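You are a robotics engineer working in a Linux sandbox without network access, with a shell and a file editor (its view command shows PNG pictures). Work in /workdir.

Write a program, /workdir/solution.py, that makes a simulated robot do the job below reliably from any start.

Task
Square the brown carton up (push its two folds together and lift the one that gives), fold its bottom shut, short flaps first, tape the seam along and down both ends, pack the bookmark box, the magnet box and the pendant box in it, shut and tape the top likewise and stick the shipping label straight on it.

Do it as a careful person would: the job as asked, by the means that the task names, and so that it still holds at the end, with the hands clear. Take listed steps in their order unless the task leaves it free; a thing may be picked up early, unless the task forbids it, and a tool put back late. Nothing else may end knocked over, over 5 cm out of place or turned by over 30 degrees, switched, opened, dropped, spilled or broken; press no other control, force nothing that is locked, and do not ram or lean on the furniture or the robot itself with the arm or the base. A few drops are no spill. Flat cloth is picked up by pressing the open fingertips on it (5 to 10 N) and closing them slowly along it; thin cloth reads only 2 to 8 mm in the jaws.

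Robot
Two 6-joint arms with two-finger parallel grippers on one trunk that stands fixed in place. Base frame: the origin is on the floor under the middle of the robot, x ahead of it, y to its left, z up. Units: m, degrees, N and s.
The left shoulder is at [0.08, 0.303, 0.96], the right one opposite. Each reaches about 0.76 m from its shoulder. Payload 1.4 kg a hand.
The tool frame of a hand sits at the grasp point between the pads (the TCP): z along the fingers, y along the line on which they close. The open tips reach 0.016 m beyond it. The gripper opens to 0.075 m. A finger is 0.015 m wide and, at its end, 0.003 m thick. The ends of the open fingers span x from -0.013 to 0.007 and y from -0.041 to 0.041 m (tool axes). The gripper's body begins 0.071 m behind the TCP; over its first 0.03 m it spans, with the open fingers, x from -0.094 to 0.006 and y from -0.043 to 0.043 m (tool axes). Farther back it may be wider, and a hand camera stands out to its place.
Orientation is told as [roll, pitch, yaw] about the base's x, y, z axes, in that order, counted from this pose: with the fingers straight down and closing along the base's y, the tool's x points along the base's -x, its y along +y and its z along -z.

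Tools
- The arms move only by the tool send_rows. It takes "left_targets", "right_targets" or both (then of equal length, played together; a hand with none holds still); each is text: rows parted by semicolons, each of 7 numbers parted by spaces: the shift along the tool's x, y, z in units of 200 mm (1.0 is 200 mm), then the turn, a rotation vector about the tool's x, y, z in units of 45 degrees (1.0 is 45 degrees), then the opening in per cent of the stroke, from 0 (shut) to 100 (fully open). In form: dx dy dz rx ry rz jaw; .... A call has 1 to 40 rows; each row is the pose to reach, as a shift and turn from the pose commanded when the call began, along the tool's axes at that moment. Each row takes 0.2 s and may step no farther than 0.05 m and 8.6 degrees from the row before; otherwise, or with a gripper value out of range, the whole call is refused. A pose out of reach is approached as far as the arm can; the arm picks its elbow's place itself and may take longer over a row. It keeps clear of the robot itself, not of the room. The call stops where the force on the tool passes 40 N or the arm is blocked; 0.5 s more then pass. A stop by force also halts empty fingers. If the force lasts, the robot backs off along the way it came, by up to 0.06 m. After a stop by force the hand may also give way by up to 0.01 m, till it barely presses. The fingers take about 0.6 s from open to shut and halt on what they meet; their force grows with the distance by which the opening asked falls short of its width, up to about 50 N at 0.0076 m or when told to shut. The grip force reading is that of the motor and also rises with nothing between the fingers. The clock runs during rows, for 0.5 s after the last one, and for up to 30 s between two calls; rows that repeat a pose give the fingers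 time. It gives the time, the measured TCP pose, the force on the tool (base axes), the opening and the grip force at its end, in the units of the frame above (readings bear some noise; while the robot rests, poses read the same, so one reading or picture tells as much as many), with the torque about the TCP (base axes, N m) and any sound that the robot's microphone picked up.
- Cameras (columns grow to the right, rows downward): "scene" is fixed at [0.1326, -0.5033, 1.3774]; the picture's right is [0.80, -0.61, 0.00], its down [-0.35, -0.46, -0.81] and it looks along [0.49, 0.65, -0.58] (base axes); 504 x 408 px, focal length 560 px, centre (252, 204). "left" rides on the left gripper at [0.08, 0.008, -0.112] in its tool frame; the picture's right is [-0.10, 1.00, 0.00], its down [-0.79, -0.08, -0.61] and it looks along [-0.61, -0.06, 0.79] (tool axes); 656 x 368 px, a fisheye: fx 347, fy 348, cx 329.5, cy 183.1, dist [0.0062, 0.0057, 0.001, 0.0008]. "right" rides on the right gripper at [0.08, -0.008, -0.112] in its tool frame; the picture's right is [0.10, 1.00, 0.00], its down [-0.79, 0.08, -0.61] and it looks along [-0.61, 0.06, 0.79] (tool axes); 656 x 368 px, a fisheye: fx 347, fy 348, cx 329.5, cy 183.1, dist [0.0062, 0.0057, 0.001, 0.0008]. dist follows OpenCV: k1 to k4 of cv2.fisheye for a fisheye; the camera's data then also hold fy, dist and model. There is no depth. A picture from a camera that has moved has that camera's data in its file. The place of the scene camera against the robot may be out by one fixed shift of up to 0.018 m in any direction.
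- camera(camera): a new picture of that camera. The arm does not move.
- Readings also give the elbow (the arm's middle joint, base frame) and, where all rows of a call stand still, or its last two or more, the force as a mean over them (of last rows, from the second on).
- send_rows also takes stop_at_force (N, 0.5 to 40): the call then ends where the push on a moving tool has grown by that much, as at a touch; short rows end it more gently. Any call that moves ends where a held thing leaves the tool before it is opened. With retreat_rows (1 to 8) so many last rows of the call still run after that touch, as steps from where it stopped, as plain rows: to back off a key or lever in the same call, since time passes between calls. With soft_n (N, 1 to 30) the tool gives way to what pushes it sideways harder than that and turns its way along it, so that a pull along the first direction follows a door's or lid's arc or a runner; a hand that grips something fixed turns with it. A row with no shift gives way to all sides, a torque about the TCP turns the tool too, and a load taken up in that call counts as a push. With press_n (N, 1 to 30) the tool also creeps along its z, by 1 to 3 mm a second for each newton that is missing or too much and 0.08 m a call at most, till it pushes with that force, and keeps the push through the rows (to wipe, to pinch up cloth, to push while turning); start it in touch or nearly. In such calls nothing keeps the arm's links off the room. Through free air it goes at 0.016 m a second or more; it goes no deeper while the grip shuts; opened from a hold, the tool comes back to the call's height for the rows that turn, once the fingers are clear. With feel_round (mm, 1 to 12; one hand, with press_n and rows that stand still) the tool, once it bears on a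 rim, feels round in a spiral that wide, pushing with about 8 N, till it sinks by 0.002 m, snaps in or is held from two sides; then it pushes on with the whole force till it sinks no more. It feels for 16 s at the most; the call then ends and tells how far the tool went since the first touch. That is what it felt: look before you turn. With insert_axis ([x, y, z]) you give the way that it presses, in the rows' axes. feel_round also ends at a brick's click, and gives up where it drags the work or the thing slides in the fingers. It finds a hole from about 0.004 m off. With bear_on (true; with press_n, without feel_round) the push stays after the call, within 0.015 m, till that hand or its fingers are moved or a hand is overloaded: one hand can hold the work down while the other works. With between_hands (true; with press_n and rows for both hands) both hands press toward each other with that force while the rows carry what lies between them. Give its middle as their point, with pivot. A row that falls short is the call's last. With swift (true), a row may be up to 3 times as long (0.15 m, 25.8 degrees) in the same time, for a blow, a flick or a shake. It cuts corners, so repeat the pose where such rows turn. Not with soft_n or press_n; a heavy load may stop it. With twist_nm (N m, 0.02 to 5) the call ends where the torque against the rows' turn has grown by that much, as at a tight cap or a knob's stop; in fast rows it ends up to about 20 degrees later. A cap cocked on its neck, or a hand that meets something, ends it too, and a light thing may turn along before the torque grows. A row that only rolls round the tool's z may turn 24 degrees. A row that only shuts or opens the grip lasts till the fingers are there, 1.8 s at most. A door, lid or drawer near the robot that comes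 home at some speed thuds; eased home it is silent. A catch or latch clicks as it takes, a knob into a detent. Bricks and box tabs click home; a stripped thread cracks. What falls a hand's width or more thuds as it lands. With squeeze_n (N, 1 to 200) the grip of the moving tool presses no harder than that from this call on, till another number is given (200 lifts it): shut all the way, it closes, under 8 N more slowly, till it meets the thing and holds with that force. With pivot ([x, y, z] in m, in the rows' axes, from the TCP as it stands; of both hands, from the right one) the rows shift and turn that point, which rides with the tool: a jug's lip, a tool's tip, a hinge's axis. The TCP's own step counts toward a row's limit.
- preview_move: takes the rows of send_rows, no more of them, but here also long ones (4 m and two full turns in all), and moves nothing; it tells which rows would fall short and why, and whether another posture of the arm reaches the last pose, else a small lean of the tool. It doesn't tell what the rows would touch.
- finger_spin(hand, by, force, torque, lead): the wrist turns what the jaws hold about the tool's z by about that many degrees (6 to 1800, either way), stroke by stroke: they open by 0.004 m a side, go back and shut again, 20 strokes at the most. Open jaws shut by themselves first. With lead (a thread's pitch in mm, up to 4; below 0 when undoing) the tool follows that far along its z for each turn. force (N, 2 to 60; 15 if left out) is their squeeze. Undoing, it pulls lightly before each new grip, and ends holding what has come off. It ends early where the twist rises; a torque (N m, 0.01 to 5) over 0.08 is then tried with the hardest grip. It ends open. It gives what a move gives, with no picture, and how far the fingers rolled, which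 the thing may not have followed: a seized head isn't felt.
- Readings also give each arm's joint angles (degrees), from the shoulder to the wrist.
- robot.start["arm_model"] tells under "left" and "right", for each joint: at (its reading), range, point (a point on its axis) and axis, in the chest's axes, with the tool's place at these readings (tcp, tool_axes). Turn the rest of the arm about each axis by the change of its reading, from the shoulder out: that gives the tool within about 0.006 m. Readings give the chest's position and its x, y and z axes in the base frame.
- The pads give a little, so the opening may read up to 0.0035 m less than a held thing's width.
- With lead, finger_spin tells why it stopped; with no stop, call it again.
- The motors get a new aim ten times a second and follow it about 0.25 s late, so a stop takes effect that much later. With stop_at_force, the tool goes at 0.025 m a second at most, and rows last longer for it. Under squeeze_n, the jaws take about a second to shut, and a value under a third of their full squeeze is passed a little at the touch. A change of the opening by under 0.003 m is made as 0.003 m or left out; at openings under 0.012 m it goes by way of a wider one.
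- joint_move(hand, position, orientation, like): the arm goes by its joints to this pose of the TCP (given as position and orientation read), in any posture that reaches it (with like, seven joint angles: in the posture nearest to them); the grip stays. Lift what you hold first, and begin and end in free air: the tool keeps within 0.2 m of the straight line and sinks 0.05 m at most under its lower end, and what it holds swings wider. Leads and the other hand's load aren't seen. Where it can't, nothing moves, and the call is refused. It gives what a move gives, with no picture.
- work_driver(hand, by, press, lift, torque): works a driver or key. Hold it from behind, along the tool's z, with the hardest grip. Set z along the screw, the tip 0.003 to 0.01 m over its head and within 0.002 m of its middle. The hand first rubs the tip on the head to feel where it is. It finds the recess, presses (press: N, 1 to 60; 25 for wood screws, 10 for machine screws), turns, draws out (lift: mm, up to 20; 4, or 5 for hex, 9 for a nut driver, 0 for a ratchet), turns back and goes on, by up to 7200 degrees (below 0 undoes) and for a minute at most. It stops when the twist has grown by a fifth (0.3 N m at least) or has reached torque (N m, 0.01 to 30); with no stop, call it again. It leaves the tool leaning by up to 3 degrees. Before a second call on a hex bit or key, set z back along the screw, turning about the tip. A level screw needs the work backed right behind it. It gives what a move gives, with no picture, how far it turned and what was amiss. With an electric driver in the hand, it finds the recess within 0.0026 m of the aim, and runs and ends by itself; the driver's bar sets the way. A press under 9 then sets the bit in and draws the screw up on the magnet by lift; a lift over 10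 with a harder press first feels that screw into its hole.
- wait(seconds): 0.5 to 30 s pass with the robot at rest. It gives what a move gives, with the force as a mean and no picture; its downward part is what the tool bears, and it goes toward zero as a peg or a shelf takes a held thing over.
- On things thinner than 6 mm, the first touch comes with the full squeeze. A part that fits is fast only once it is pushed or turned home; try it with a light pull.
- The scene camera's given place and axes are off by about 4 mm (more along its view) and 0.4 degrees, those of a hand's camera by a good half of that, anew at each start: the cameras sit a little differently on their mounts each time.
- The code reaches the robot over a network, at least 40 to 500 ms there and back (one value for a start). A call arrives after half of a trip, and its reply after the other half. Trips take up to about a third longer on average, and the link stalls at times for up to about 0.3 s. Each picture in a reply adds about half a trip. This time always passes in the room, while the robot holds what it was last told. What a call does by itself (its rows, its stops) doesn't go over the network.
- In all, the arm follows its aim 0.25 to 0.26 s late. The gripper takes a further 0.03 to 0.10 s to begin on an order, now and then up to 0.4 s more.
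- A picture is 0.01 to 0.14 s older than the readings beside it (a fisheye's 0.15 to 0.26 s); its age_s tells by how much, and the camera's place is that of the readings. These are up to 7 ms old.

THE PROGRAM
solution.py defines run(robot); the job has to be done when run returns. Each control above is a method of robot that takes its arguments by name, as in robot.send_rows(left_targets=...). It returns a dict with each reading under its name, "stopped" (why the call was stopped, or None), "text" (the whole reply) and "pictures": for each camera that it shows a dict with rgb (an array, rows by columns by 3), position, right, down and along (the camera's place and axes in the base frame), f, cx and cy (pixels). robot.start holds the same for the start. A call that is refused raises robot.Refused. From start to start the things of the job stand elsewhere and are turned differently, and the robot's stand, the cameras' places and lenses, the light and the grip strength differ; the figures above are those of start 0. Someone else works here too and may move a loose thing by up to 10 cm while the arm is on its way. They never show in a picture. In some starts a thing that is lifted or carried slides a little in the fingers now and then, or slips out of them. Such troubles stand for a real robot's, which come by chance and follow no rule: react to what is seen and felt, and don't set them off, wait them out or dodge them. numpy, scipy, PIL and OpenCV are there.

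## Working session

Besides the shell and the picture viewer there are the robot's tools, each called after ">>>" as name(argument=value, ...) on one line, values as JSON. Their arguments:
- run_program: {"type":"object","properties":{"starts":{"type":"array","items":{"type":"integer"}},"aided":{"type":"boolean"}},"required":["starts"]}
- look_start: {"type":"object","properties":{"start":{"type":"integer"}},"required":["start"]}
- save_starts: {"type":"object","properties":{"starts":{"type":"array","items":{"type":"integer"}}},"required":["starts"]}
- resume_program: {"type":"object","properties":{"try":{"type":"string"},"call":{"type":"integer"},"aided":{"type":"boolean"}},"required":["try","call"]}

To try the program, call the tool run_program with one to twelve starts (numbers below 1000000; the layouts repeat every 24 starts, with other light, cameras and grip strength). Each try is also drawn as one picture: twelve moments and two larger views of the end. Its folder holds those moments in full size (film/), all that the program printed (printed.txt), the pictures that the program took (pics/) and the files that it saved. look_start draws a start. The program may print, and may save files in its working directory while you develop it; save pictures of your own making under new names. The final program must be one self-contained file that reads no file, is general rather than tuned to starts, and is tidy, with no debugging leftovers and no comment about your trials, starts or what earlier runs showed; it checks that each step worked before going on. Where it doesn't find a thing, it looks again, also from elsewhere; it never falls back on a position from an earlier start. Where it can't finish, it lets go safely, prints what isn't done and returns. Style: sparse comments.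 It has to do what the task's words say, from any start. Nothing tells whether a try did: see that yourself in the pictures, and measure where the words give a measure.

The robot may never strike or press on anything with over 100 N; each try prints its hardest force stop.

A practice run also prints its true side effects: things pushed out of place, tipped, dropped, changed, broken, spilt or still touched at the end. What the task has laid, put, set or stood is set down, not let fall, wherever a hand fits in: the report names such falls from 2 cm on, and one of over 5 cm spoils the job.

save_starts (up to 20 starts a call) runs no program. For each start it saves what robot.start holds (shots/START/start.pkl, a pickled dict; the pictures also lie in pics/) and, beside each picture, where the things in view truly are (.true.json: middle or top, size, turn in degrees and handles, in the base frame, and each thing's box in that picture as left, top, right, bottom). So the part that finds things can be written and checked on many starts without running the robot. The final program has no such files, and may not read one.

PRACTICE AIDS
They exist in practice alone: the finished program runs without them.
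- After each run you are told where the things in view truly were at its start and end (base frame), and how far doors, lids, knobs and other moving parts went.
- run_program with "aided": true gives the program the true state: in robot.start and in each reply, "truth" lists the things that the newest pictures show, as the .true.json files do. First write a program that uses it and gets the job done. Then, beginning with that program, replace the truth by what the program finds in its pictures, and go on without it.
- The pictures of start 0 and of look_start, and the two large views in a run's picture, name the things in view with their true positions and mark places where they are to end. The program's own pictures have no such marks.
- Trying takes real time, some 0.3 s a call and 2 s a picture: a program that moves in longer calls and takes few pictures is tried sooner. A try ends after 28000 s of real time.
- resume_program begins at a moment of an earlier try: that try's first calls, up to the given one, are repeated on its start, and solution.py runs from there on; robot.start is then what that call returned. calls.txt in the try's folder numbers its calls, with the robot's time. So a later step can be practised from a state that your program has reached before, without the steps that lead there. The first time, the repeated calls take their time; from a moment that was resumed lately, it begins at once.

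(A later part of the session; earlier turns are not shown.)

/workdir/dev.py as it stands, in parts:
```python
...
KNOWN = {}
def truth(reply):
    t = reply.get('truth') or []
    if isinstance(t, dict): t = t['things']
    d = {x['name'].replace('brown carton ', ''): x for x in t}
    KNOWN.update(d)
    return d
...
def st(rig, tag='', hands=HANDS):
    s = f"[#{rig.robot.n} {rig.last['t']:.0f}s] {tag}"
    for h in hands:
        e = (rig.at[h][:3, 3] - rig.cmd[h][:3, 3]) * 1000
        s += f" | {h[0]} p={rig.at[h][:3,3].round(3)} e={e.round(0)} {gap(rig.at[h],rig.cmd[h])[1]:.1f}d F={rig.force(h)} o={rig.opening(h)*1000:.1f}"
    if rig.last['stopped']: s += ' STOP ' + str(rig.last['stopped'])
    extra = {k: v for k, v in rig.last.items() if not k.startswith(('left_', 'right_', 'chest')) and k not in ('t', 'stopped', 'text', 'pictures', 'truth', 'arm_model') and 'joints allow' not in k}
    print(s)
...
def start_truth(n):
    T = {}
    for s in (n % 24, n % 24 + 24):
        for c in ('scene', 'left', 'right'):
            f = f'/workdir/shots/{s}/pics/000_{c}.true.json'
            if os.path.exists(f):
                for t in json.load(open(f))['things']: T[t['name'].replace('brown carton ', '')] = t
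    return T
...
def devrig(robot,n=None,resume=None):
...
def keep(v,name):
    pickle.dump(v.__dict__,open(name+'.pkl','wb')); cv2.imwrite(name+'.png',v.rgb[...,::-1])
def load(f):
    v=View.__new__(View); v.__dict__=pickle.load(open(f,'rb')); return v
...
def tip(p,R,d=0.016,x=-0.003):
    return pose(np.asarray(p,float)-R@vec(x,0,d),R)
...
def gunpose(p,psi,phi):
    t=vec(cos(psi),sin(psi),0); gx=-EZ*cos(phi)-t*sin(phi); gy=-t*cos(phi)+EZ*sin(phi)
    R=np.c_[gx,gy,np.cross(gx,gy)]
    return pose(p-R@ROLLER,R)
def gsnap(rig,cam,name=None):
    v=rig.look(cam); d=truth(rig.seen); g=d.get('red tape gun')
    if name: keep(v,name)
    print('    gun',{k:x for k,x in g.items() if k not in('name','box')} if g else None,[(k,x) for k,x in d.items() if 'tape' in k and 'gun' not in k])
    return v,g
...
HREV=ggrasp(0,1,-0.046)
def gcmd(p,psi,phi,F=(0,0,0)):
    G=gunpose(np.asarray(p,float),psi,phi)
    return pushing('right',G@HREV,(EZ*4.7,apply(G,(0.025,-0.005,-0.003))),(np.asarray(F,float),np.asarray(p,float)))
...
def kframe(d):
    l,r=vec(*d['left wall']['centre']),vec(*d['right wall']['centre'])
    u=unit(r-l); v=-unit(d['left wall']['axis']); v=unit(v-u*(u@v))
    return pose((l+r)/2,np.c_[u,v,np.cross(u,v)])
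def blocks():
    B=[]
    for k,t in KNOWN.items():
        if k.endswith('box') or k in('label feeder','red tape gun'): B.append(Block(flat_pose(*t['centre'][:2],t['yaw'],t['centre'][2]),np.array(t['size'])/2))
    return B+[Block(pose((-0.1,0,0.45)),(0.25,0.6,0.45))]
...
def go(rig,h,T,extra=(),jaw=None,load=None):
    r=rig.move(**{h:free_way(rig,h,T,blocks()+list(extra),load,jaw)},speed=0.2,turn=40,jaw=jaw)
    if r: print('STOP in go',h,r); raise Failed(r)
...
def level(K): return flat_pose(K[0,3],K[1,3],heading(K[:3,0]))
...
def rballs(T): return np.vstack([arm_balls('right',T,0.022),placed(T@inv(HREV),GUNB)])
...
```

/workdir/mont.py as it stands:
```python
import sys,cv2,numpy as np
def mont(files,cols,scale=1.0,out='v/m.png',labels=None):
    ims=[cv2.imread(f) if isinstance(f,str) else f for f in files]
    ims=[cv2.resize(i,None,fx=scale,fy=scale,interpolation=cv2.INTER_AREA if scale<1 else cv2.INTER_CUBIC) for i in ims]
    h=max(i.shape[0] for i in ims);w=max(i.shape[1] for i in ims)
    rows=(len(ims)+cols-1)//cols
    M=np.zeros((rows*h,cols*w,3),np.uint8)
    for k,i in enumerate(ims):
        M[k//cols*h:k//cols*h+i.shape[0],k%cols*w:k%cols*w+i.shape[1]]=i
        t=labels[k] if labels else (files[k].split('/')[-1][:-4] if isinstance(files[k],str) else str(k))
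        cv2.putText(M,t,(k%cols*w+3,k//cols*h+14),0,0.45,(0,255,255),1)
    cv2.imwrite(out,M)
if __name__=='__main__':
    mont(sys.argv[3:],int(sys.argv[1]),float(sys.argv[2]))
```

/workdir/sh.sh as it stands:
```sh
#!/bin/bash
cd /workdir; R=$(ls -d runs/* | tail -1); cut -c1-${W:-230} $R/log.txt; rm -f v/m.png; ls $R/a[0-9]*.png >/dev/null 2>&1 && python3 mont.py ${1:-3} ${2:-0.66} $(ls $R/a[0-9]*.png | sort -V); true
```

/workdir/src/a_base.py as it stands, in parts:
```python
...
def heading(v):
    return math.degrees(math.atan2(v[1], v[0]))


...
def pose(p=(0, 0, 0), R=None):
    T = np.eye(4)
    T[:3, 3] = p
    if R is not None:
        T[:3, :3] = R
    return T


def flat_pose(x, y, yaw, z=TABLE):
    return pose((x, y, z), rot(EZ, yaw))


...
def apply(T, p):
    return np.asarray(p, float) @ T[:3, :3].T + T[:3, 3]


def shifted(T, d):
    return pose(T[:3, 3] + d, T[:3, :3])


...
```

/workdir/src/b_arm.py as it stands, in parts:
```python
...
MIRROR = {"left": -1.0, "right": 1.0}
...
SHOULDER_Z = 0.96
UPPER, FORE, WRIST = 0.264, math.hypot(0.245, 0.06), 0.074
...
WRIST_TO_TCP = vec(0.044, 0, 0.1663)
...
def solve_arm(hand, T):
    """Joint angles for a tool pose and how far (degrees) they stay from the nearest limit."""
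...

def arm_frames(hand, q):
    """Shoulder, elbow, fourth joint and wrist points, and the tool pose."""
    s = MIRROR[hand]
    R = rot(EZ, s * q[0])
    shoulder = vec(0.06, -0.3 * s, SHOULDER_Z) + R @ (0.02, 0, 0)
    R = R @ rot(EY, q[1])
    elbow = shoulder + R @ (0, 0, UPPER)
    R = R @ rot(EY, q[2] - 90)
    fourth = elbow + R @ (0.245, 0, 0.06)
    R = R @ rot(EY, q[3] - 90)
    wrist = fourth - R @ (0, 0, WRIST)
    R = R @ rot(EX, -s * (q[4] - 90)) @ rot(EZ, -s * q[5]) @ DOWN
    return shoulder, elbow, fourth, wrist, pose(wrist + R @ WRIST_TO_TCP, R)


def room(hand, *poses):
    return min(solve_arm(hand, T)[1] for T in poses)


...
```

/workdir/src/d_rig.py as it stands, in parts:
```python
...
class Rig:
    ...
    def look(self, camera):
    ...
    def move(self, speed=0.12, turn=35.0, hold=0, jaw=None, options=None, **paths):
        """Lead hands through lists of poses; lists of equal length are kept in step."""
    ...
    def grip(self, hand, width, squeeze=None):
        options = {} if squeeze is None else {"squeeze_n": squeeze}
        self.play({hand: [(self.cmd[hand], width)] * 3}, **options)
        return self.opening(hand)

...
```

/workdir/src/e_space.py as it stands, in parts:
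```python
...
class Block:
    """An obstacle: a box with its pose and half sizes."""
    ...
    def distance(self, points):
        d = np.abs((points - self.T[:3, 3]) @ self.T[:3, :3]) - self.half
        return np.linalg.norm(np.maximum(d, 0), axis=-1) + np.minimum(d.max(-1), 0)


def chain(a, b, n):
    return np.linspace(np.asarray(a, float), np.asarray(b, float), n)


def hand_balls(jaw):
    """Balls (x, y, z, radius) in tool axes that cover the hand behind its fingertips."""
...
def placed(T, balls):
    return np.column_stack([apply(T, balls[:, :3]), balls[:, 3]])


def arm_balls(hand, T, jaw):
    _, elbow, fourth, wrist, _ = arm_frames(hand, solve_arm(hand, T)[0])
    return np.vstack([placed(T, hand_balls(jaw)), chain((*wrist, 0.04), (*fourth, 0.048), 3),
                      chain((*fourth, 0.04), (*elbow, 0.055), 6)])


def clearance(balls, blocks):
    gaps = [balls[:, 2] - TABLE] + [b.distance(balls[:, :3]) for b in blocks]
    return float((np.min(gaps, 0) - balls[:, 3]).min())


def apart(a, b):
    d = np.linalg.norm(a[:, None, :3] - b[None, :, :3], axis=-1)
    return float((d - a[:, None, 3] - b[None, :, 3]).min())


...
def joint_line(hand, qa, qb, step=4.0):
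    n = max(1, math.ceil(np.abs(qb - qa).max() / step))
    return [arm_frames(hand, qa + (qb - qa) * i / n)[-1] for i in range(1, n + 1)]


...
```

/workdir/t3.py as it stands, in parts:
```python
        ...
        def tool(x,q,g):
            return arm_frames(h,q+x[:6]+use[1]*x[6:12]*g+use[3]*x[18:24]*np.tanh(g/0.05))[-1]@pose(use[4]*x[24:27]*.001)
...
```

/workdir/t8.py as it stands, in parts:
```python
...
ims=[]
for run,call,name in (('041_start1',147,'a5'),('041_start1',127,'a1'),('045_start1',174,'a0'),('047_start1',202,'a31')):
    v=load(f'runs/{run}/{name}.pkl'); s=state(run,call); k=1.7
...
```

View /workdir/v/m.png

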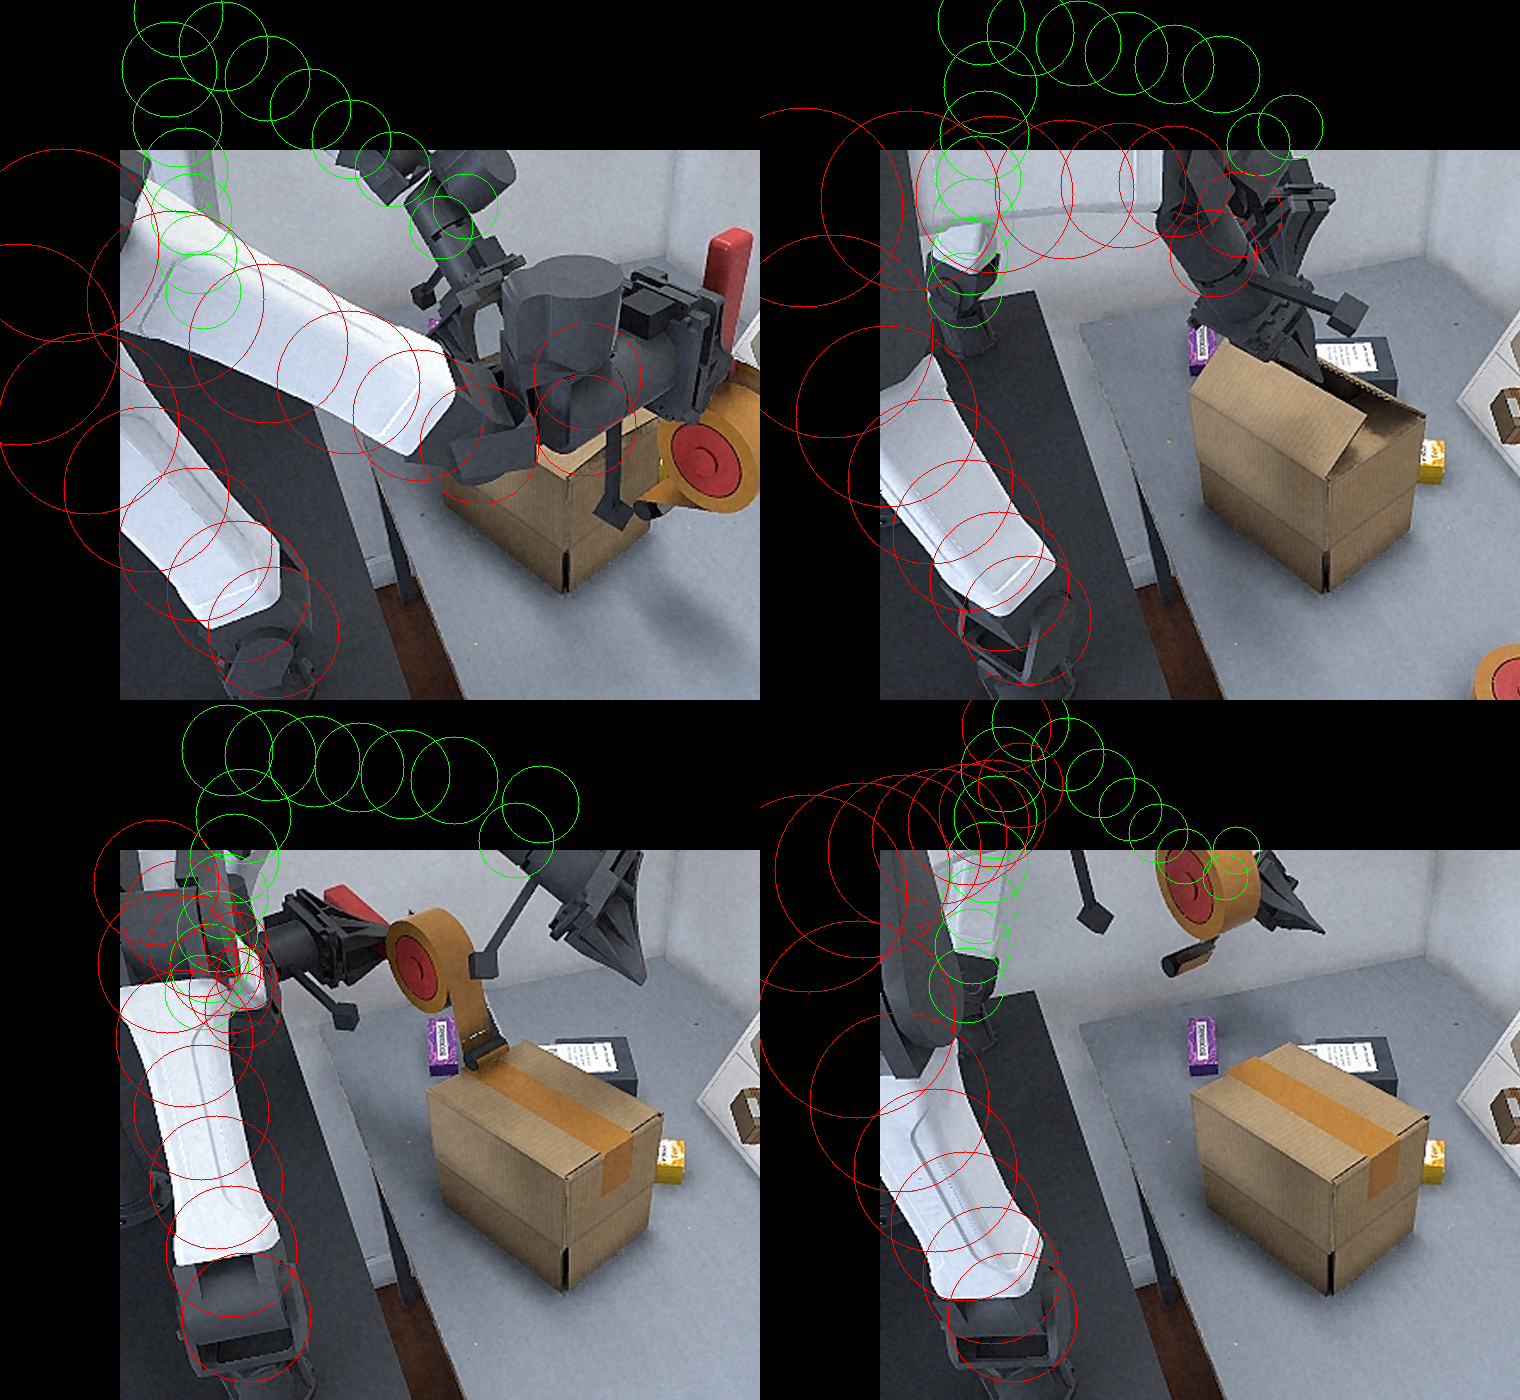

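```bash
cd /workdir && python3 - <<'E'
s=open('src/b_arm.py').read()
a=s.index('def arm_frames'); b=s.index('def room')
s=s[:a]+'''def arm_frames(hand, q):
    """Poses of the upper arm, the forearm, the wrist's first link and the tool."""
    s = MIRROR[hand]
    R = rot(EZ, s * q[0])
    upper = pose(vec(0.06, -0.3 * s, SHOULDER_Z) + R @ (0.02, 0, 0), R @ rot(EY, q[1]))
    fore = upper @ pose((0, 0, UPPER), rot(EY, q[2] - 90))
    wrist = fore @ pose((0.245, 0, 0.06), rot(EY, q[3] - 90))
    R = rot(EX, -s * (q[4] - 90)) @ rot(EZ, -s * q[5]) @ DOWN
    return upper, fore, wrist, wrist @ pose(R @ WRIST_TO_TCP - (0, 0, WRIST), R)


'''+s[b:]
open('src/b_arm.py','w').write(s)
s=open('src/e_space.py').read()
a=s.index('def arm_balls'); b=s.index('def clearance')
s=s[:a]+'''LINK_BALLS = (chain((0, 0, 0.05, 0.048), (0, 0, UPPER, 0.05), 5),
              np.vstack([chain((0, 0, 0.055, 0.048), (0.245, 0, 0.06, 0.042), 6)]),
              chain((0, 0, -0.07, 0.04), (0.06, 0, -0.07, 0.038), 3))


def arm_balls(hand, T, jaw):
    links = arm_frames(hand, solve_arm(hand, T)[0])
    return np.vstack([placed(T, hand_balls(jaw))] + [placed(L, b) for L, b in zip(links, LINK_BALLS)])


'''+s[b:]
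open('src/e_space.py','w').write(s)
E
cat > t7.py <<'E'
from dev import *
import itertools
from multiprocessing import Pool
def state(run,call):
    f=open(f'runs/{run}/states.pkl','rb')
    while True:
        k,s,kn=pickle.load(f)
        if k==call: return s
s=state('045_start1',174); print('contact case',apart(*[arm_balls(h,s['at'][h],0) for h in HANDS]))
def best_hold(C,top,lean):
    u,v=C[:3,0],C[:3,1]; psi=heading(-u); P=lambda a,z:apply(C,(a,0,z))
    S=[gunpose(P(a,top+z),psi,lean)@HREV for a,z in ((-0.10,0.012),(-0.1255,0),(-0.1255,-0.055))]
    RB=np.vstack([rballs(T) for T in S]); rr=room('right',*S,gunpose(P(0.14,top-0.055),psi,0)@HREV,gunpose(P(0.11,top+0.01),psi,0)@HREV)
    res=[(-1,)]
    for a,b,tilt,pitch,roll in itertools.product((-0.08,-0.04,0.0),(0.055,),(-15,0,15,30,45),(0,15,30,45,60),(0,90,-90)):
        R=rot(u,-pitch)@aim(-EZ*cos(tilt)+u*sin(tilt),-u)@rot(EZ,roll); T=tip(apply(C,(a,b,top)),R); r=room('left',T)
        if r<12: continue
        B=arm_balls('left',T,0)
        if Block(shifted(C,EZ*top/2),(0.114,0.079,top/2)).distance(B[:,:3]).min()<0.009: continue
        res.append((round(apart(B,RB)*1000),round(r),a,tilt,pitch,roll))
    return round(rr),max(res)
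def job(a):
    x,y,yaw=a
    return a,[best_hold(flat_pose(x,y,yaw),top,52) for top in (0.181,0.108)]
with Pool(2) as p:
    for a,r in p.map(job,list(itertools.product((0.38,0.44,0.50),(-0.16,-0.08,0.0),(-70,-60,-50,-40)))): print(a,r)
E
time python3 t7.py
```

```text
contact case -0.0019638419348622024
(0.38, -0.16, -70) [(27, (-1,)), (14, (2, 30, -0.08, 30, 30, 0))]
(0.38, -0.16, -60) [(27, (7, 36, -0.08, 30, 30, 0)), (7, (7, 51, -0.08, 30, 30, 0))]
(0.38, -0.16, -50) [(22, (35, 15, -0.08, 15, 45, 0)), (-1, (35, 29, -0.08, 15, 45, 0))]
(0.38, -0.16, -40) [(10, (51, 27, -0.04, 15, 45, 0)), (-9, (65, 12, 0.0, 15, 45, 0))]
(0.38, -0.08, -70) [(25, (-1,)), (15, (3, 54, 0.0, 30, 0, -90))]
(0.38, -0.08, -60) [(32, (-1,)), (18, (7, 48, -0.08, 30, 30, 0))]
(0.38, -0.08, -50) [(28, (7, 48, -0.08, 30, 30, 0)), (10, (14, 53, -0.04, 30, 30, 0))]
(0.38, -0.08, -40) [(26, (51, 28, -0.04, 15, 45, 0)), (2, (51, 41, -0.04, 15, 45, 0))]
(0.38, 0.0, -70) [(26, (-1,)), (18, (-1,))]
(0.38, 0.0, -60) [(32, (-1,)), (22, (-1,))]
(0.38, 0.0, -50) [(36, (-1,)), (22, (-1,))]
(0.38, 0.0, -40) [(30, (7, 52, -0.08, 30, 30, 0)), (14, (7, 52, -0.08, 30, 30, 0))]
(0.44, -0.16, -70) [(32, (-1,)), (16, (-1,))]
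(0.44, -0.16, -60) [(27, (-1,)), (8, (4, 25, -0.08, 30, 30, 0))]
(0.44, -0.16, -50) [(24, (12, 12, -0.04, 30, 30, 0)), (0, (14, 28, -0.04, 30, 30, 0))]
(0.44, -0.16, -40) [(12, (35, 16, -0.08, 15, 45, 0)), (-8, (35, 29, -0.08, 15, 45, 0))]
(0.44, -0.08, -70) [(35, (-1,)), (23, (-1,))]
(0.44, -0.08, -60) [(34, (-1,)), (19, (7, 36, -0.08, 30, 30, 0))]
(0.44, -0.08, -50) [(29, (7, 39, -0.08, 30, 30, 0)), (11, (9, 45, -0.04, 30, 30, 0))]
(0.44, -0.08, -40) [(26, (35, 18, -0.08, 15, 45, 0)), (3, (38, 22, -0.04, 15, 45, 0))]
(0.44, 0.0, -70) [(32, (-1,)), (23, (-1,))]
(0.44, 0.0, -60) [(40, (-1,)), (26, (2, 57, 0.0, 30, 0, -90))]
(0.44, 0.0, -50) [(36, (-1,)), (22, (7, 47, -0.08, 30, 30, 0))]
(0.44, 0.0, -40) [(31, (7, 46, -0.08, 30, 30, 0)), (14, (7, 52, -0.04, 30, 30, 0))]
(0.5, -0.16, -70) [(34, (-1,)), (19, (-1,))]
(0.5, -0.16, -60) [(29, (-1,)), (11, (-1,))]
(0.5, -0.16, -50) [(26, (-1,)), (3, (7, 17, -0.08, 30, 30, 0))]
(0.5, -0.16, -40) [(17, (7, 28, -0.08, 30, 30, 0)), (-4, (14, 17, -0.04, 30, 30, 0))]
(0.5, -0.08, -70) [(42, (-1,)), (27, (-1,))]
(0.5, -0.08, -60) [(36, (-1,)), (22, (-1,))]
(0.5, -0.08, -50) [(30, (-1,)), (14, (7, 34, -0.08, 30, 30, 0))]
(0.5, -0.08, -40) [(26, (11, 24, -0.04, 30, 30, 0)), (6, (17, 15, -0.08, 15, 30, 0))]
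(0.5, 0.0, -70) [(32, (-1,)), (28, (-1,))]
(0.5, 0.0, -60) [(46, (-1,)), (31, (-1,))]
(0.5, 0.0, -50) [(38, (-1,)), (25, (7, 36, -0.08, 30, 30, 0))]
(0.5, 0.0, -40) [(32, (7, 38, -0.08, 30, 30, 0)), (16, (7, 50, -0.08, 30, 30, 0))]
real	0m3.486s
user	0m6.394s
sys	0m0.088s
```

```bash
cd /workdir && cat > t7.py <<'E'
from dev import *
import itertools
from multiprocessing import Pool
def best_hold(C,top):
    u,v=C[:3,0],C[:3,1]; psi=heading(-u); P=lambda a,z:apply(C,(a,0,z))
    RB={}
    for lean in (50,60,70,80,90):
        S=[gunpose(P(a,top+z),psi,lean)@HREV for a,z in ((-0.10,0.012),(-0.1255,0),(-0.1255,-0.055))]
        rr=room('right',*S,gunpose(P(0.14,top-0.055),psi,0)@HREV,gunpose(P(0.11,top+0.01),psi,0)@HREV)
        B=np.vstack([rballs(T) for T in S])
        if rr>6 and (np.vstack([arm_balls('right',T,0.02)[:-14] for T in S]).__array__() is not None): RB[lean]=(B,rr,Block(pose((-0.1,0,0.45)),(0.25,0.6,0.45)).distance(B[:,:3])-B[:,3])
    res=[(-1,)]
    if not RB: return res
    for a,b,tilt,pitch,roll in itertools.product((-0.08,-0.03,0.02,0.07),(-0.055,0.055),(0,15,30,45),(-30,-15,0,15,30,45,60),(0,90,-90)):
        R=rot(u,-pitch)@aim(-EZ*cos(tilt)+u*sin(tilt),-u)@rot(EZ,roll); T=tip(apply(C,(a,b,top)),R); r=room('left',T)
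        if r<10: continue
        B=arm_balls('left',T,0)
        if Block(shifted(C,EZ*top/2),(0.114,0.079,top/2)).distance(B[:,:3]).min()<0.009: continue
        for lean,(Q,rr,bench) in RB.items():
            if bench.min()>0.005: res.append((round(apart(B,Q)*1000),lean,round(rr),round(r),a,b,tilt,pitch,roll))
    return max(res)
def job(a):
    x,y,yaw=a
    return a,[best_hold(flat_pose(x,y,yaw),top) for top in (0.181,0.108)]
with Pool(2) as p:
    for a,r in p.map(job,list(itertools.product((0.37,0.43,0.49),(-0.24,-0.16,-0.08,0.0),(-85,-72,-58,-45,-30)))):
        if min(r[0][0],r[1][0])>=18: print(a,r)
E
time python3 t7.py
```

```text
Traceback (most recent call last):
  File "/workdir/t7.py", line 27, in <module>
    if min(r[0][0],r[1][0])>=18: print(a,r)
       ~~~^^^^^^^^^^^^^^^^^
TypeError: '<' not supported between instances of 'tuple' and 'int'

real	0m14.296s
user	0m26.635s
sys	0m0.073s
```

```bash
cd /workdir && sed -i 's/if not RB: return res/if not RB: return res[0]/' t7.py && time python3 t7.py
```

```text
(0.43, -0.16, -85) [(25, 90, 23, 30, 0.02, -0.055, 30, -15, -90), (23, 80, 15, 35, -0.03, -0.055, 15, -15, -90)]
(0.43, -0.08, -85) [(42, 90, 15, 54, 0.02, -0.055, 30, -15, -90), (43, 80, 14, 45, 0.02, -0.055, 15, -15, -90)]
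(0.49, -0.16, -85) [(33, 90, 28, 48, -0.03, -0.055, 30, -30, -90), (23, 90, 23, 20, 0.02, -0.055, 30, -15, -90)]
(0.49, -0.08, -85) [(27, 70, 15, 37, 0.02, -0.055, 30, -15, -90), (39, 70, 16, 48, 0.02, -0.055, 30, -15, -90)]
(0.49, -0.08, -72) [(33, 90, 28, 66, -0.03, -0.055, 30, -30, -90), (29, 70, 25, 60, 0.02, -0.055, 30, -30, -90)]
(0.49, 0.0, -72) [(27, 70, 11, 69, 0.02, -0.055, 30, -30, -90), (38, 70, 13, 68, 0.02, -0.055, 30, -30, -90)]
(0.49, 0.0, -30) [(35, 50, 29, 20, -0.08, 0.055, 15, 45, 0), (36, 50, 9, 23, -0.03, 0.055, 15, 45, 0)]
real	0m15.157s
user	0m29.078s
sys	0m0.143s
```

```bash
cd /workdir && cat > t7.py <<'E'
from dev import *
import itertools
from multiprocessing import Pool
BENCH=Block(pose((-0.1,0,0.45)),(0.25,0.6,0.45))
def best_hold(C,top):
    u,v=C[:3,0],C[:3,1]; psi=heading(-u); P=lambda a,z:apply(C,(a,0,z))
    RB={}
    for lean in (48,56,64,72,80,90):
        S=[gunpose(P(a,top+z),psi,lean)@HREV for a,z in ((-0.10,0.012),(-0.1255,0),(-0.1255,-0.055))]
        rr=room('right',*S,gunpose(P(0.14,top-0.055),psi,0)@HREV,gunpose(P(0.11,top+0.01),psi,0)@HREV)
        B=np.vstack([rballs(T) for T in S])
        if rr>6 and (BENCH.distance(B[:,:3])-B[:,3]).min()>0.005: RB[lean]=(B,rr)
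    if not RB: return (-99,)
    K=Block(shifted(C,EZ*top/2),(0.114,0.079,top/2)); rng=np.random.default_rng(0)
    lo,hi=vec(-0.095,-0.06,-90,10,-180),vec(0.08,0.06,120,85,180)
    def f(x):
        a,b,az,el,roll=x; d=u*cos(az)-v*sin(az); R=aim(d*cos(el)-EZ*sin(el),-d)@rot(EZ,roll); T=tip(apply(C,(a,b,top)),R); r=room('left',T)
        if r<10: return (-200+r,)
        B=arm_balls('left',T,0); c=(K.distance(B[:,:3])-B[:,3]).min()
        if c<0.004: return (-100+c*1000,)
        return max((round(apart(B,Q)*1000,1),lean,round(rr),round(r)) for lean,(Q,rr) in RB.items())
    X=[lo+(hi-lo)*rng.random(5) for _ in range(300)]; S=sorted([(f(x),tuple(x)) for x in X],reverse=True)[:3]; out=[]
    for s,x in S:
        x=np.array(x)
        for i in range(70):
            y=np.clip(x+(hi-lo)*rng.normal(0,0.08 if i<40 else 0.03,5),lo,hi); t=f(y)
            if t>s: s,x=t,y
        out.append(s+tuple(float(z) for z in np.round(x*(100,100,1,1,1))))
    return max(out)
def job(a):
    x,y,yaw=a
    return a,[best_hold(flat_pose(x,y,yaw),top) for top in (0.181,0.108)]
with Pool(2) as p:
    for a,r in p.map(job,list(itertools.product((0.37,0.43,0.49),(-0.24,-0.16,-0.08,0.0),(-100,-88,-76,-64,-52,-40)))):
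        if min(r[0][0],r[1][0])>=25: print(a,*[' '.join('%.0f'%z for z in k)+' | ' for k in r])
E
time python3 t7.py
```

```text
(0.43, -0.16, -88) 41 90 22 32 -3 -4 -39 62 -41 |  34 90 13 46 -2 -5 -22 59 -56 | 
(0.43, -0.08, -88) 45 80 11 57 2 -6 -19 52 -47 |  43 72 13 56 2 -5 -17 57 -34 | 
(0.49, -0.16, -88) 43 90 28 29 -3 -5 -32 54 -31 |  39 90 22 34 -2 -6 -18 55 -32 | 
(0.49, -0.16, -76) 40 90 24 37 -0 -5 -32 46 -25 |  37 90 17 27 3 -5 -14 50 -56 | 
(0.49, -0.08, -88) 26 64 7 37 -3 -4 -54 61 -8 |  35 64 14 41 1 -5 -17 58 -25 | 
(0.49, -0.08, -76) 55 90 28 54 -1 -5 -42 50 -17 |  61 90 24 43 4 -6 -22 55 -38 | 
(0.49, -0.08, -52) 34 72 20 50 -2 -6 -29 48 -9 |  26 56 13 42 2 -6 -12 51 -9 | 
real	0m26.183s
user	0m48.389s
sys	0m0.195s
```

```bash
cd /workdir && python3 - <<'E'
s=open('t7.py').read()
s=s[:s.index('with Pool')]+'''
XS,YS,WS=(0.38,0.42,0.46,0.50),(-0.28,-0.22,-0.16,-0.10,-0.04,0.02),(-112,-102,-92,-84,-76,-66,-56,-45,-34)
with Pool(2) as p: R=dict(p.map(job,list(itertools.product(XS,YS,WS))))
for x in XS:
    print('x',x,'yaw',WS)
    for y in YS: print('  %5.2f'%y,' '.join('%4.0f/%-4.0f'%(R[x,y,w][0][0],R[x,y,w][1][0]) for w in WS))
'''
open('t7.py','w').write(s)
E
time python3 t7.py
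```

```text
x 0.38 yaw (-112, -102, -92, -84, -76, -66, -56, -45, -34)
  -0.28   -5/-99    -3/-99    -4/-15    -7/-22    -8/-99    -5/-99   -99/-99   -99/-99   -99/-99 
  -0.22   12/-99    17/-99    14/-99     0/-4     12/4      26/-99    19/-99   -99/-99   -99/-99 
  -0.16   12/-99    31/-99    33/-99    19/-99    26/11     36/26     22/-99    39/-99   -99/-99 
  -0.10  -99/-99    22/-99    45/-99    16/-99     9/15     22/24     17/20     36/-99    64/-99 
  -0.04  -99/-99   -99/-99     5/-99    20/8       1/5       2/14      8/17      4/-99    65/-99 
   0.02  -99/-99   -99/-99   -99/-99   -99/8      -5/-4    -11/-6      1/6      -3/-99    34/-99 
x 0.42 yaw (-112, -102, -92, -84, -76, -66, -56, -45, -34)
  -0.28    4/-99    -8/-4     -2/-12    -4/-21   -14/-21   -12/-99     9/-99   -99/-99   -99/-99 
  -0.22   17/-99    17/-99    22/12     16/4      -2/-8     14/-11    26/-99    -0/-99   -99/-99 
  -0.16  -11/-99    36/-99    33/33     35/26     20/8      30/16     23/-2     40/-99   -99/-99 
  -0.10  -99/-99    -9/-99    46/50     39/30     19/20     20/22     28/31     16/23     60/-99 
  -0.04  -99/-99   -99/-99     6/22     26/28     20/15      7/12     18/29     13/23     38/33  
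   0.02  -99/-99   -99/-99   -99/-99   -99/-99    12/14     -5/-2      2/12     -3/10     20/19  
x 0.46 yaw (-112, -102, -92, -84, -76, -66, -56, -45, -34)
  -0.28    3/2       4/-2     -2/-5      7/-5     -4/-26   -13/-99   -23/-99   -99/-99   -99/-99 
  -0.22   14/-9     24/18     21/17     14/14     -7/2      -4/-15     4/-99    28/-99   -99/-99 
  -0.16  -22/-23    19/16     40/31     40/34     35/23     12/7      27/-14    24/-99    23/-99 
  -0.10  -99/-99   -99/-3     38/42     52/48     36/36     25/17     36/26     22/5      56/-99 
  -0.04  -99/-99   -99/-99   -99/22     18/45     38/38     13/15     15/25     17/32     31/34  
   0.02  -99/-99   -99/-99   -99/-99   -99/-99     8/30     12/13      6/12     14/25      7/17  
x 0.5 yaw (-112, -102, -92, -84, -76, -66, -56, -45, -34)
  -0.28   -1/-16   -18/-2    -12/-2     -9/-7    -15/-29    -6/-99   -17/-99   -99/-99   -99/-99 
  -0.22  -31/-16    24/7      21/17     18/16     18/-1      1/-16    -6/-99    12/-99   -99/-99 
  -0.16  -99/-99   -10/6      44/32     41/30     39/34      6/12     13/8      14/-99    23/-99 
  -0.10  -99/-99   -99/-99     2/26     60/48     56/52     38/24     22/16     22/-4     48/-99 
  -0.04  -99/-99   -99/-99   -99/-99    -2/29     55/47     31/28     24/17     31/28     29/25  
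   0.02  -99/-99   -99/-99   -99/-99   -99/-99   -99/26     32/32     11/13     24/29     15/26  
real	1m2.843s
user	1m51.045s
sys	0m0.165s
```

```bash
cd /workdir
cat > t9.py <<'E'
from dev import *
ims=[]; S=420
def px(p): return (int((0.55-p[1])*S*0.72),int((0.9-p[0])*S*0.72))
for n in range(24):
    T=start_truth(n); im=np.full((240,410,3),255,np.uint8)
    def rect(c,size,yaw,col,off=(0,0)):
        F=flat_pose(c[0],c[1],yaw); cv2.polylines(im,[np.array([px(apply(F,(off[0]+a*size[0]/2,off[1]+b*size[1]/2,0))) for a,b in ((1,1),(1,-1),(-1,-1),(-1,1))])],True,col,1)
    for k,col in (('brown carton',(30,90,150)),('bookmark box',(200,0,150)),('magnet box',(160,160,0)),('pendant box',(0,190,230)),('label feeder',(0,0,0)),('shipping label',(150,150,150)),('red tape gun',(0,0,255))):
        if k in T:
            t=T[k]
            if k=='brown carton': rect(t['centre'],(0.37,0.252),t['yaw'],col,(0.075,0))
            else: rect(t['centre'],t['size'],t['yaw'],col)
    rect((0.44,-0.11),(0.227,0.157),-86,(0,200,0))
    for y in (-0.3,0.3): cv2.circle(im,px((0.13,y)),4,(0,0,0),-1)
    cv2.putText(im,str(n),(4,16),0,0.5,(0,0,0)); cv2.rectangle(im,(0,0),(409,239),(200,200,200)); ims.append(im)
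cv2.imwrite('v/m.png',np.vstack([np.hstack(ims[i:i+4]) for i in range(0,24,4)]))
E
python3 t9.py
```

```text
(no output)
```

View /workdir/v/m.png

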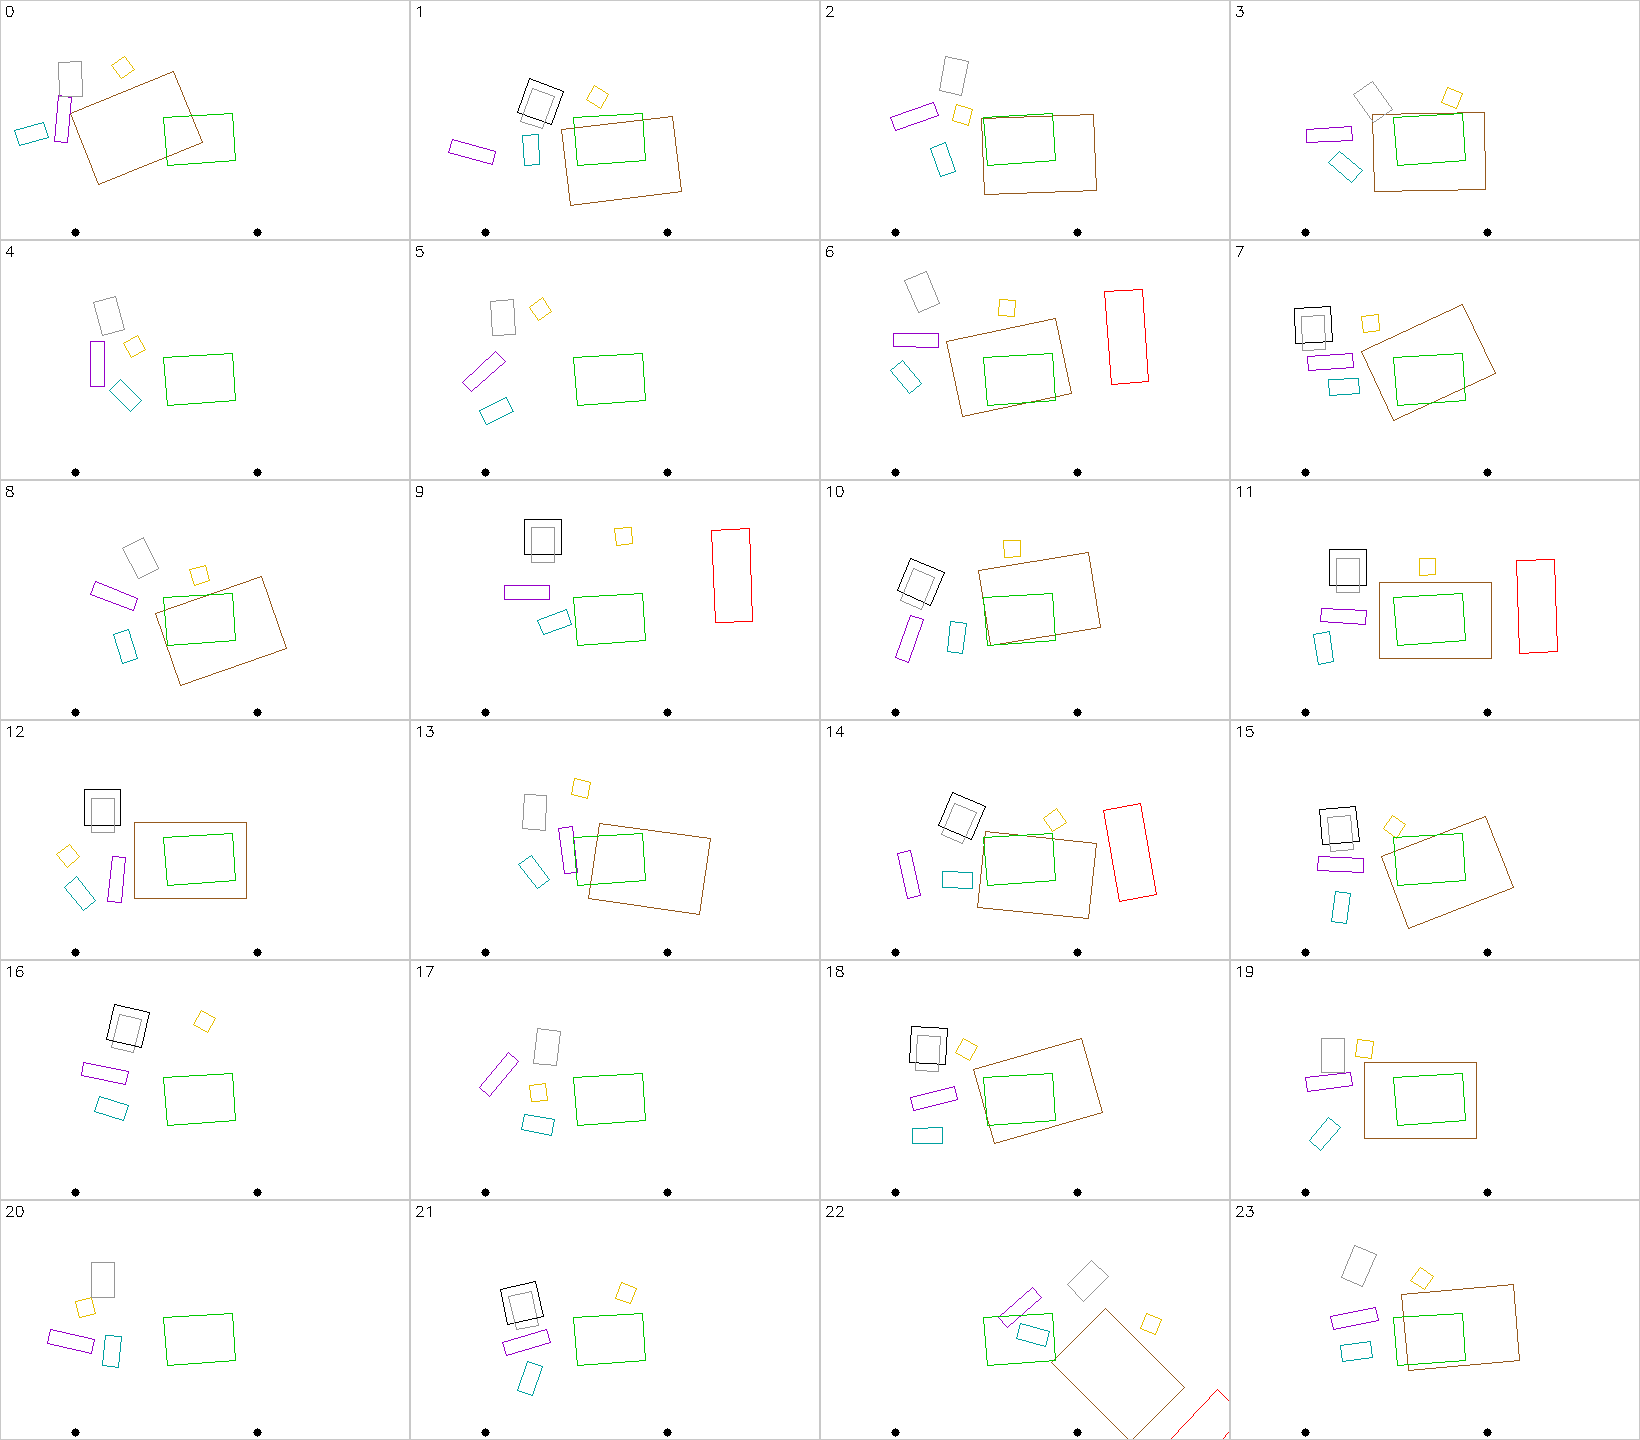

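```bash
cd /workdir
cat >> dev.py <<'E'
def put_gun(rig,G2):
    up=lambda T,d:shifted(T,EZ*d); T=up(G2@HREV,0.1)
    rig.move(right=joint_line('right',solve_arm('right',rig.cmd['right'])[0],solve_arm('right',T)[0])[:-1]+[T])
    rig.move(right=[up(G2@HREV,0.02),up(G2@HREV,0.003)],speed=0.05,hold=2); st(rig,'gun down',['right'])
    rig.grip('right',0.045); rig.move(right=T); gsnap(rig,'scene')
def lsnap(rig,name,cams):
    for i,c in enumerate(cams):
        v=rig.look(c); d=truth(rig.seen); keep(v,f'a{name}{i}')
    print('     label',{k:x for k,x in KNOWN['shipping label'].items() if k in('centre','yaw','tilt','foot_top_z')})
E
cat > solution.py <<'E'
import sys; sys.path.insert(0,'/workdir')
from dev import *
def run(robot):
    rig=devrig(robot,1,('047_start1',205))
    C=level(kframe(KNOWN)); u,v=C[:3,0],C[:3,1]; top=0.181; psi=heading(-u)
    B=[Block(shifted(C,EZ*0.09),(0.114,0.079,0.092))]
    rig.move(right=gcmd(apply(C,(0.2,0,top+0.05)),psi,0))
    put_gun(rig,flat_pose(0.44,-0.50,57,0.769))
    l=KNOWN['shipping label']; d=vec(cos(l['yaw']+90),sin(l['yaw']+90),0); e=vec(*l['centre'])-d*0.057; s=np.cross(EZ,d)
    Tl=lambda b,p=20,z=0:pose(e-d*b+EZ*z,aim(d*cos(p)-EZ*sin(p),s))
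    print(solve_arm('left',Tl(0)))
    go(rig,'left',Tl(0.06,z=0.02),B,jaw=0.03); lsnap(rig,1,('left','scene'))
    rig.move(left=[Tl(0.03,z=0.005),Tl(0.0,z=0.003)],speed=0.04,hold=2); st(rig,'at',['left']); lsnap(rig,2,('left',))
    rig.grip('left',0); st(rig,'grip',['left']); lsnap(rig,3,('left',))
    rig.move(left=Tl(0.03,z=0.006),speed=0.03,hold=2); st(rig,'pull',['left']); lsnap(rig,4,('left',))
    rig.move(left=Tl(0.11,z=0.02),speed=0.04,hold=2); st(rig,'pull',['left']); lsnap(rig,5,('left','scene'))
    rig.move(left=Tl(0.11,z=0.12),speed=0.06,hold=2); st(rig,'up',['left']); lsnap(rig,6,('left','scene'))
E
```

```text
(no output)
```

>>> resume_program(try="047_start1", call=205, aided=true)

```text
start 1: the program ran to its end; ended at 384 s after 21 calls; force stops 0; side effects: none; picture: runs/048_start1/film.png
truly, at the start (base frame, m): brown carton middle [0.359, -0.075, 0.742], turned -83.0 degrees; bookmark box middle [0.398, 0.344, 0.751], turned 74.0 degrees; brown carton inside top [0.315, -0.081, 0.818], turned -83.0 degrees; magnet box middle [0.403, 0.149, 0.755], turned -177.0 degrees; pendant box middle [0.579, -0.071, 0.757], turned 59.0 degrees; shipping label middle [0.54, 0.128, 0.815], turned -110.0 degrees; brown carton left bottom flap middle [0.27, -0.051, 0.748], turned to 0.0 degrees (shut 90.0, open 0.0); brown carton left wall middle [0.354, -0.04, 0.748], turned to 2.0 degrees (shut 90.0, open 0.0); brown carton front bottom flap middle [0.271, -0.087, 0.742], turned to 0.0 degrees (shut 90.0, open 0.0); brown carton back wall middle [0.378, -0.224, 0.751], turned to 178.0 degrees (shut 90.0, open 0.0); brown carton back bottom flap middle [0.29, -0.235, 0.751], turned to 0.0 degrees (shut 90.0, open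 0.0); brown carton left top flap middle [0.439, -0.03, 0.748], turned to 0.0 degrees (shut 90.0, open 0.0); brown carton front top flap middle [0.447, -0.064, 0.742], turned to 0.0 degrees (shut 90.0, open 0.0); brown carton right bottom flap middle [0.298, -0.27, 0.744], turned to -0.0 degrees (shut 90.0, open 0.0); brown carton right wall middle [0.383, -0.259, 0.744], turned to 2.0 degrees (shut 90.0, open 0.0); brown carton back top flap middle [0.466, -0.212, 0.751], turned to 0.0 degrees (shut 90.0, open 0.0)
truly, at the end (base frame, m): brown carton middle [0.329, -0.12, 0.866], turned -68.0 degrees; bookmark box middle [0.398, 0.344, 0.751], turned 74.0 degrees; magnet box middle [0.403, 0.149, 0.755], turned -177.0 degrees; pendant box middle [0.579, -0.071, 0.757], turned 59.0 degrees; shipping label middle [0.54, 0.128, 0.815], turned -110.0 degrees; red tape gun middle [0.44, -0.505, 0.769], turned 58.0 degrees; brown carton left bottom flap middle [0.372, -0.024, 0.913], turned to 90.0 degrees (shut 90.0, open 0.0); brown carton left wall middle [0.358, 0.012, 0.866], turned to 89.6 degrees (shut 90.0, open 0.0); label feeder middle [0.564, 0.119, 0.777], turned -110.0 degrees; brown carton back wall middle [0.471, -0.064, 0.866], turned to 90.4 degrees (shut 90.0, open 0.0); brown carton left top flap middle [0.359, 0.011, 0.782], turned to 1.2 degrees (shut 90.0, open 0.0); brown carton front bottom flap middle [0.364, -0.106, 0.917], turned to 90.3 degrees (shut 90.0, open 0.0); brown carton back top flap middle [0.471, -0.064, 0.778], turned to 0.8 degrees (shut 90.0, open 0.0); brown carton right wall middle [0.442, -0.196, 0.866], turned to 89.6 degrees (shut 90.0, open 0.0); brown carton right top flap middle [0.442, -0.196, 0.782], turned to 0.0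 degrees (shut 90.0, open 0.0); brown carton front top flap middle [0.329, -0.12, 0.778], turned to 0.4 degrees (shut 90.0, open 0.0)
truly, parts that move: brown carton left bottom flap turns from 90 (shut) to 0 (open) degrees: 0 at the start, 0 to 90 on the way, 90 at the end; brown carton left wall turns from 90 (shut) to 0 (open) degrees: 2 at the start, 2 to 89.6 on the way, 89.6 at the end; brown carton front bottom flap turns from 90 (shut) to 0 (open) degrees: 0 at the start, 0 to 90.3 on the way, 90.3 at the end; brown carton back wall turns from 90 (shut) to 0 (open) degrees: 178 at the start, 90.4 to 178 on the way, 90.4 at the end; brown carton back bottom flap turns from 90 (shut) to 0 (open) degrees: 0 at the start, 0 to 90.2 on the way, 90.2 at the end; brown carton left top flap turns from 90 (shut) to 0 (open) degrees: 0 at the start, 0 to 1.2 on the way, 1.2 at the end; brown carton front top flap turns from 90 (shut) to 0 (open) degrees: 0 at the start, 0 to 0.4 on the way, 0.4 at the end; brown carton right bottom flap turns from 90 (shut) to 0 (open) degrees: -0 at the start, -0 to 90 on the way, 90 at the end
```

```bash
cd /workdir && W=230 ./sh.sh 3 0.8
```

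```text
[#208 366s] gun down | r p=[ 0.431 -0.552  0.771] e=[ 1. -4.  4.] 0.8d F=[-1.2  0.3  2. ] o=21.8
    gun {'centre': [0.44, -0.505, 0.769], 'size': [0.307, 0.125, 0.058], 'yaw': 58.0, 'tilt': 0, 'foot_top_z': [0.74, 0.798], 'handles': [[0.405, -0.593, 0.769]]} []
(array([ 27.9568,  44.4705, 143.5814, -77.8731,  97.4741, -87.2631]), 10.126861111909108)
   !#212 {'left hand out of reach, approached as far as the arm can': 'row 10 (row 10: joint 4 at its end (1 is at the shoulder); short by 0.003 m and 1.0 degrees)'}
     label {'centre': [0.54, 0.128, 0.815], 'yaw': -110.0, 'tilt': 0, 'foot_top_z': [0.814, 0.816]}
[#215 375s] at | l p=[0.558 0.125 0.885] e=[ 71. -22.  67.] 13.6d F=[-0.8 -0.2  1.8] o=29.9
     label {'centre': [0.54, 0.128, 0.815], 'yaw': -110.0, 'tilt': 0, 'foot_top_z': [0.814, 0.816]}
[#217 377s] grip | l p=[0.557 0.124 0.885] e=[ 71. -23.  67.] 13.6d F=[-0.1  0.6  0.2] o=0.0
     label {'centre': [0.54, 0.128, 0.815], 'yaw': -110.0, 'tilt': 0, 'foot_top_z': [0.814, 0.816]}
[#219 379s] pull | l p=[0.53  0.137 0.876] e=[ 72. -21.  55.] 12.6d F=[ 1.4  0.2 -2.2] o=0.0
     label {'centre': [0.54, 0.128, 0.815], 'yaw': -110.0, 'tilt': 0, 'foot_top_z': [0.814, 0.816]}
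OUT OF REACH left (array([ 29.9009,  40.7453, 157.7038, -88.1712,  99.2983, -86.5836]), -0.17115182467762224)
OUT OF REACH left (array([ 30.2072,  40.5143, 159.3826, -89.6014,  99.5856, -86.476 ]), -1.6013678552041881)
OUT OF REACH left (array([ 30.5328,  40.3454, 161.0508, -91.0812,  99.891 , -86.3613]), -3.0812498663534313)
OUT OF REACH left (array([ 30.8796,  40.2467, 162.7086, -92.619 , 100.2162, -86.239 ]), -4.618982563055425)
OUT OF REACH left (array([ 31.2497,  40.2282, 164.3561, -94.2244, 100.5632, -86.1082]), -6.2243683390566105)
OUT OF REACH left (array([ 31.6455,  40.3022, 165.9931, -95.9093, 100.9342, -85.9679]), -7.9092594172553845)
OUT OF REACH left (array([ 32.0697,  40.4836, 167.6197, -97.6881, 101.3319, -85.8172]), -9.688132309301636)
OUT OF REACH left (array([ 32.5255,  40.7911, 169.2354, -99.5789, 101.759 , -85.6548]), -11.578861320155312)
OUT OF REACH left (array([ 32.5255,  40.7911, 169.2354, -99.5789, 101.759 , -85.6548]), -11.578861320155312)
OUT OF REACH left (array([ 32.5255,  40.7911, 169.2354, -99.5789, 101.759 , -85.6548]), -11.578861320155312)
   !#221 {'left hand out of reach, approached as far as the arm can': 'row 5 (row 5: joint 4 at its end (1 is at the shoulder); short by 0.008 m and 0.0 degrees)'}
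[#221 381s] pull | l p=[0.503 0.147 0.877] e=[120. -38.  42.] 12.3d F=[ 0.6 -0.4 -3.8] o=0.0
     label {'centre': [0.54, 0.128, 0.815], 'yaw': -110.0, 'tilt': 0, 'foot_top_z': [0.814, 0.816]}
OUT OF REACH left (array([ 32.5255,  35.0532, 170.0952, -94.7007, 101.759 , -85.6548]), -6.70071352503615)
OUT OF REACH left (array([ 32.5255,  29.0378, 170.7126, -89.3027, 101.759 , -85.6548]), -1.3026851102263208)
[#224 384s] up | l p=[0.484 0.158 0.976] e=[101. -27.  41.] 13.0d F=[ 1.2 -0.2 -1. ] o=0.0
     label {'centre': [0.54, 0.128, 0.815], 'yaw': -110.0, 'tilt': 0, 'foot_top_z': [0.814, 0.816]}
```

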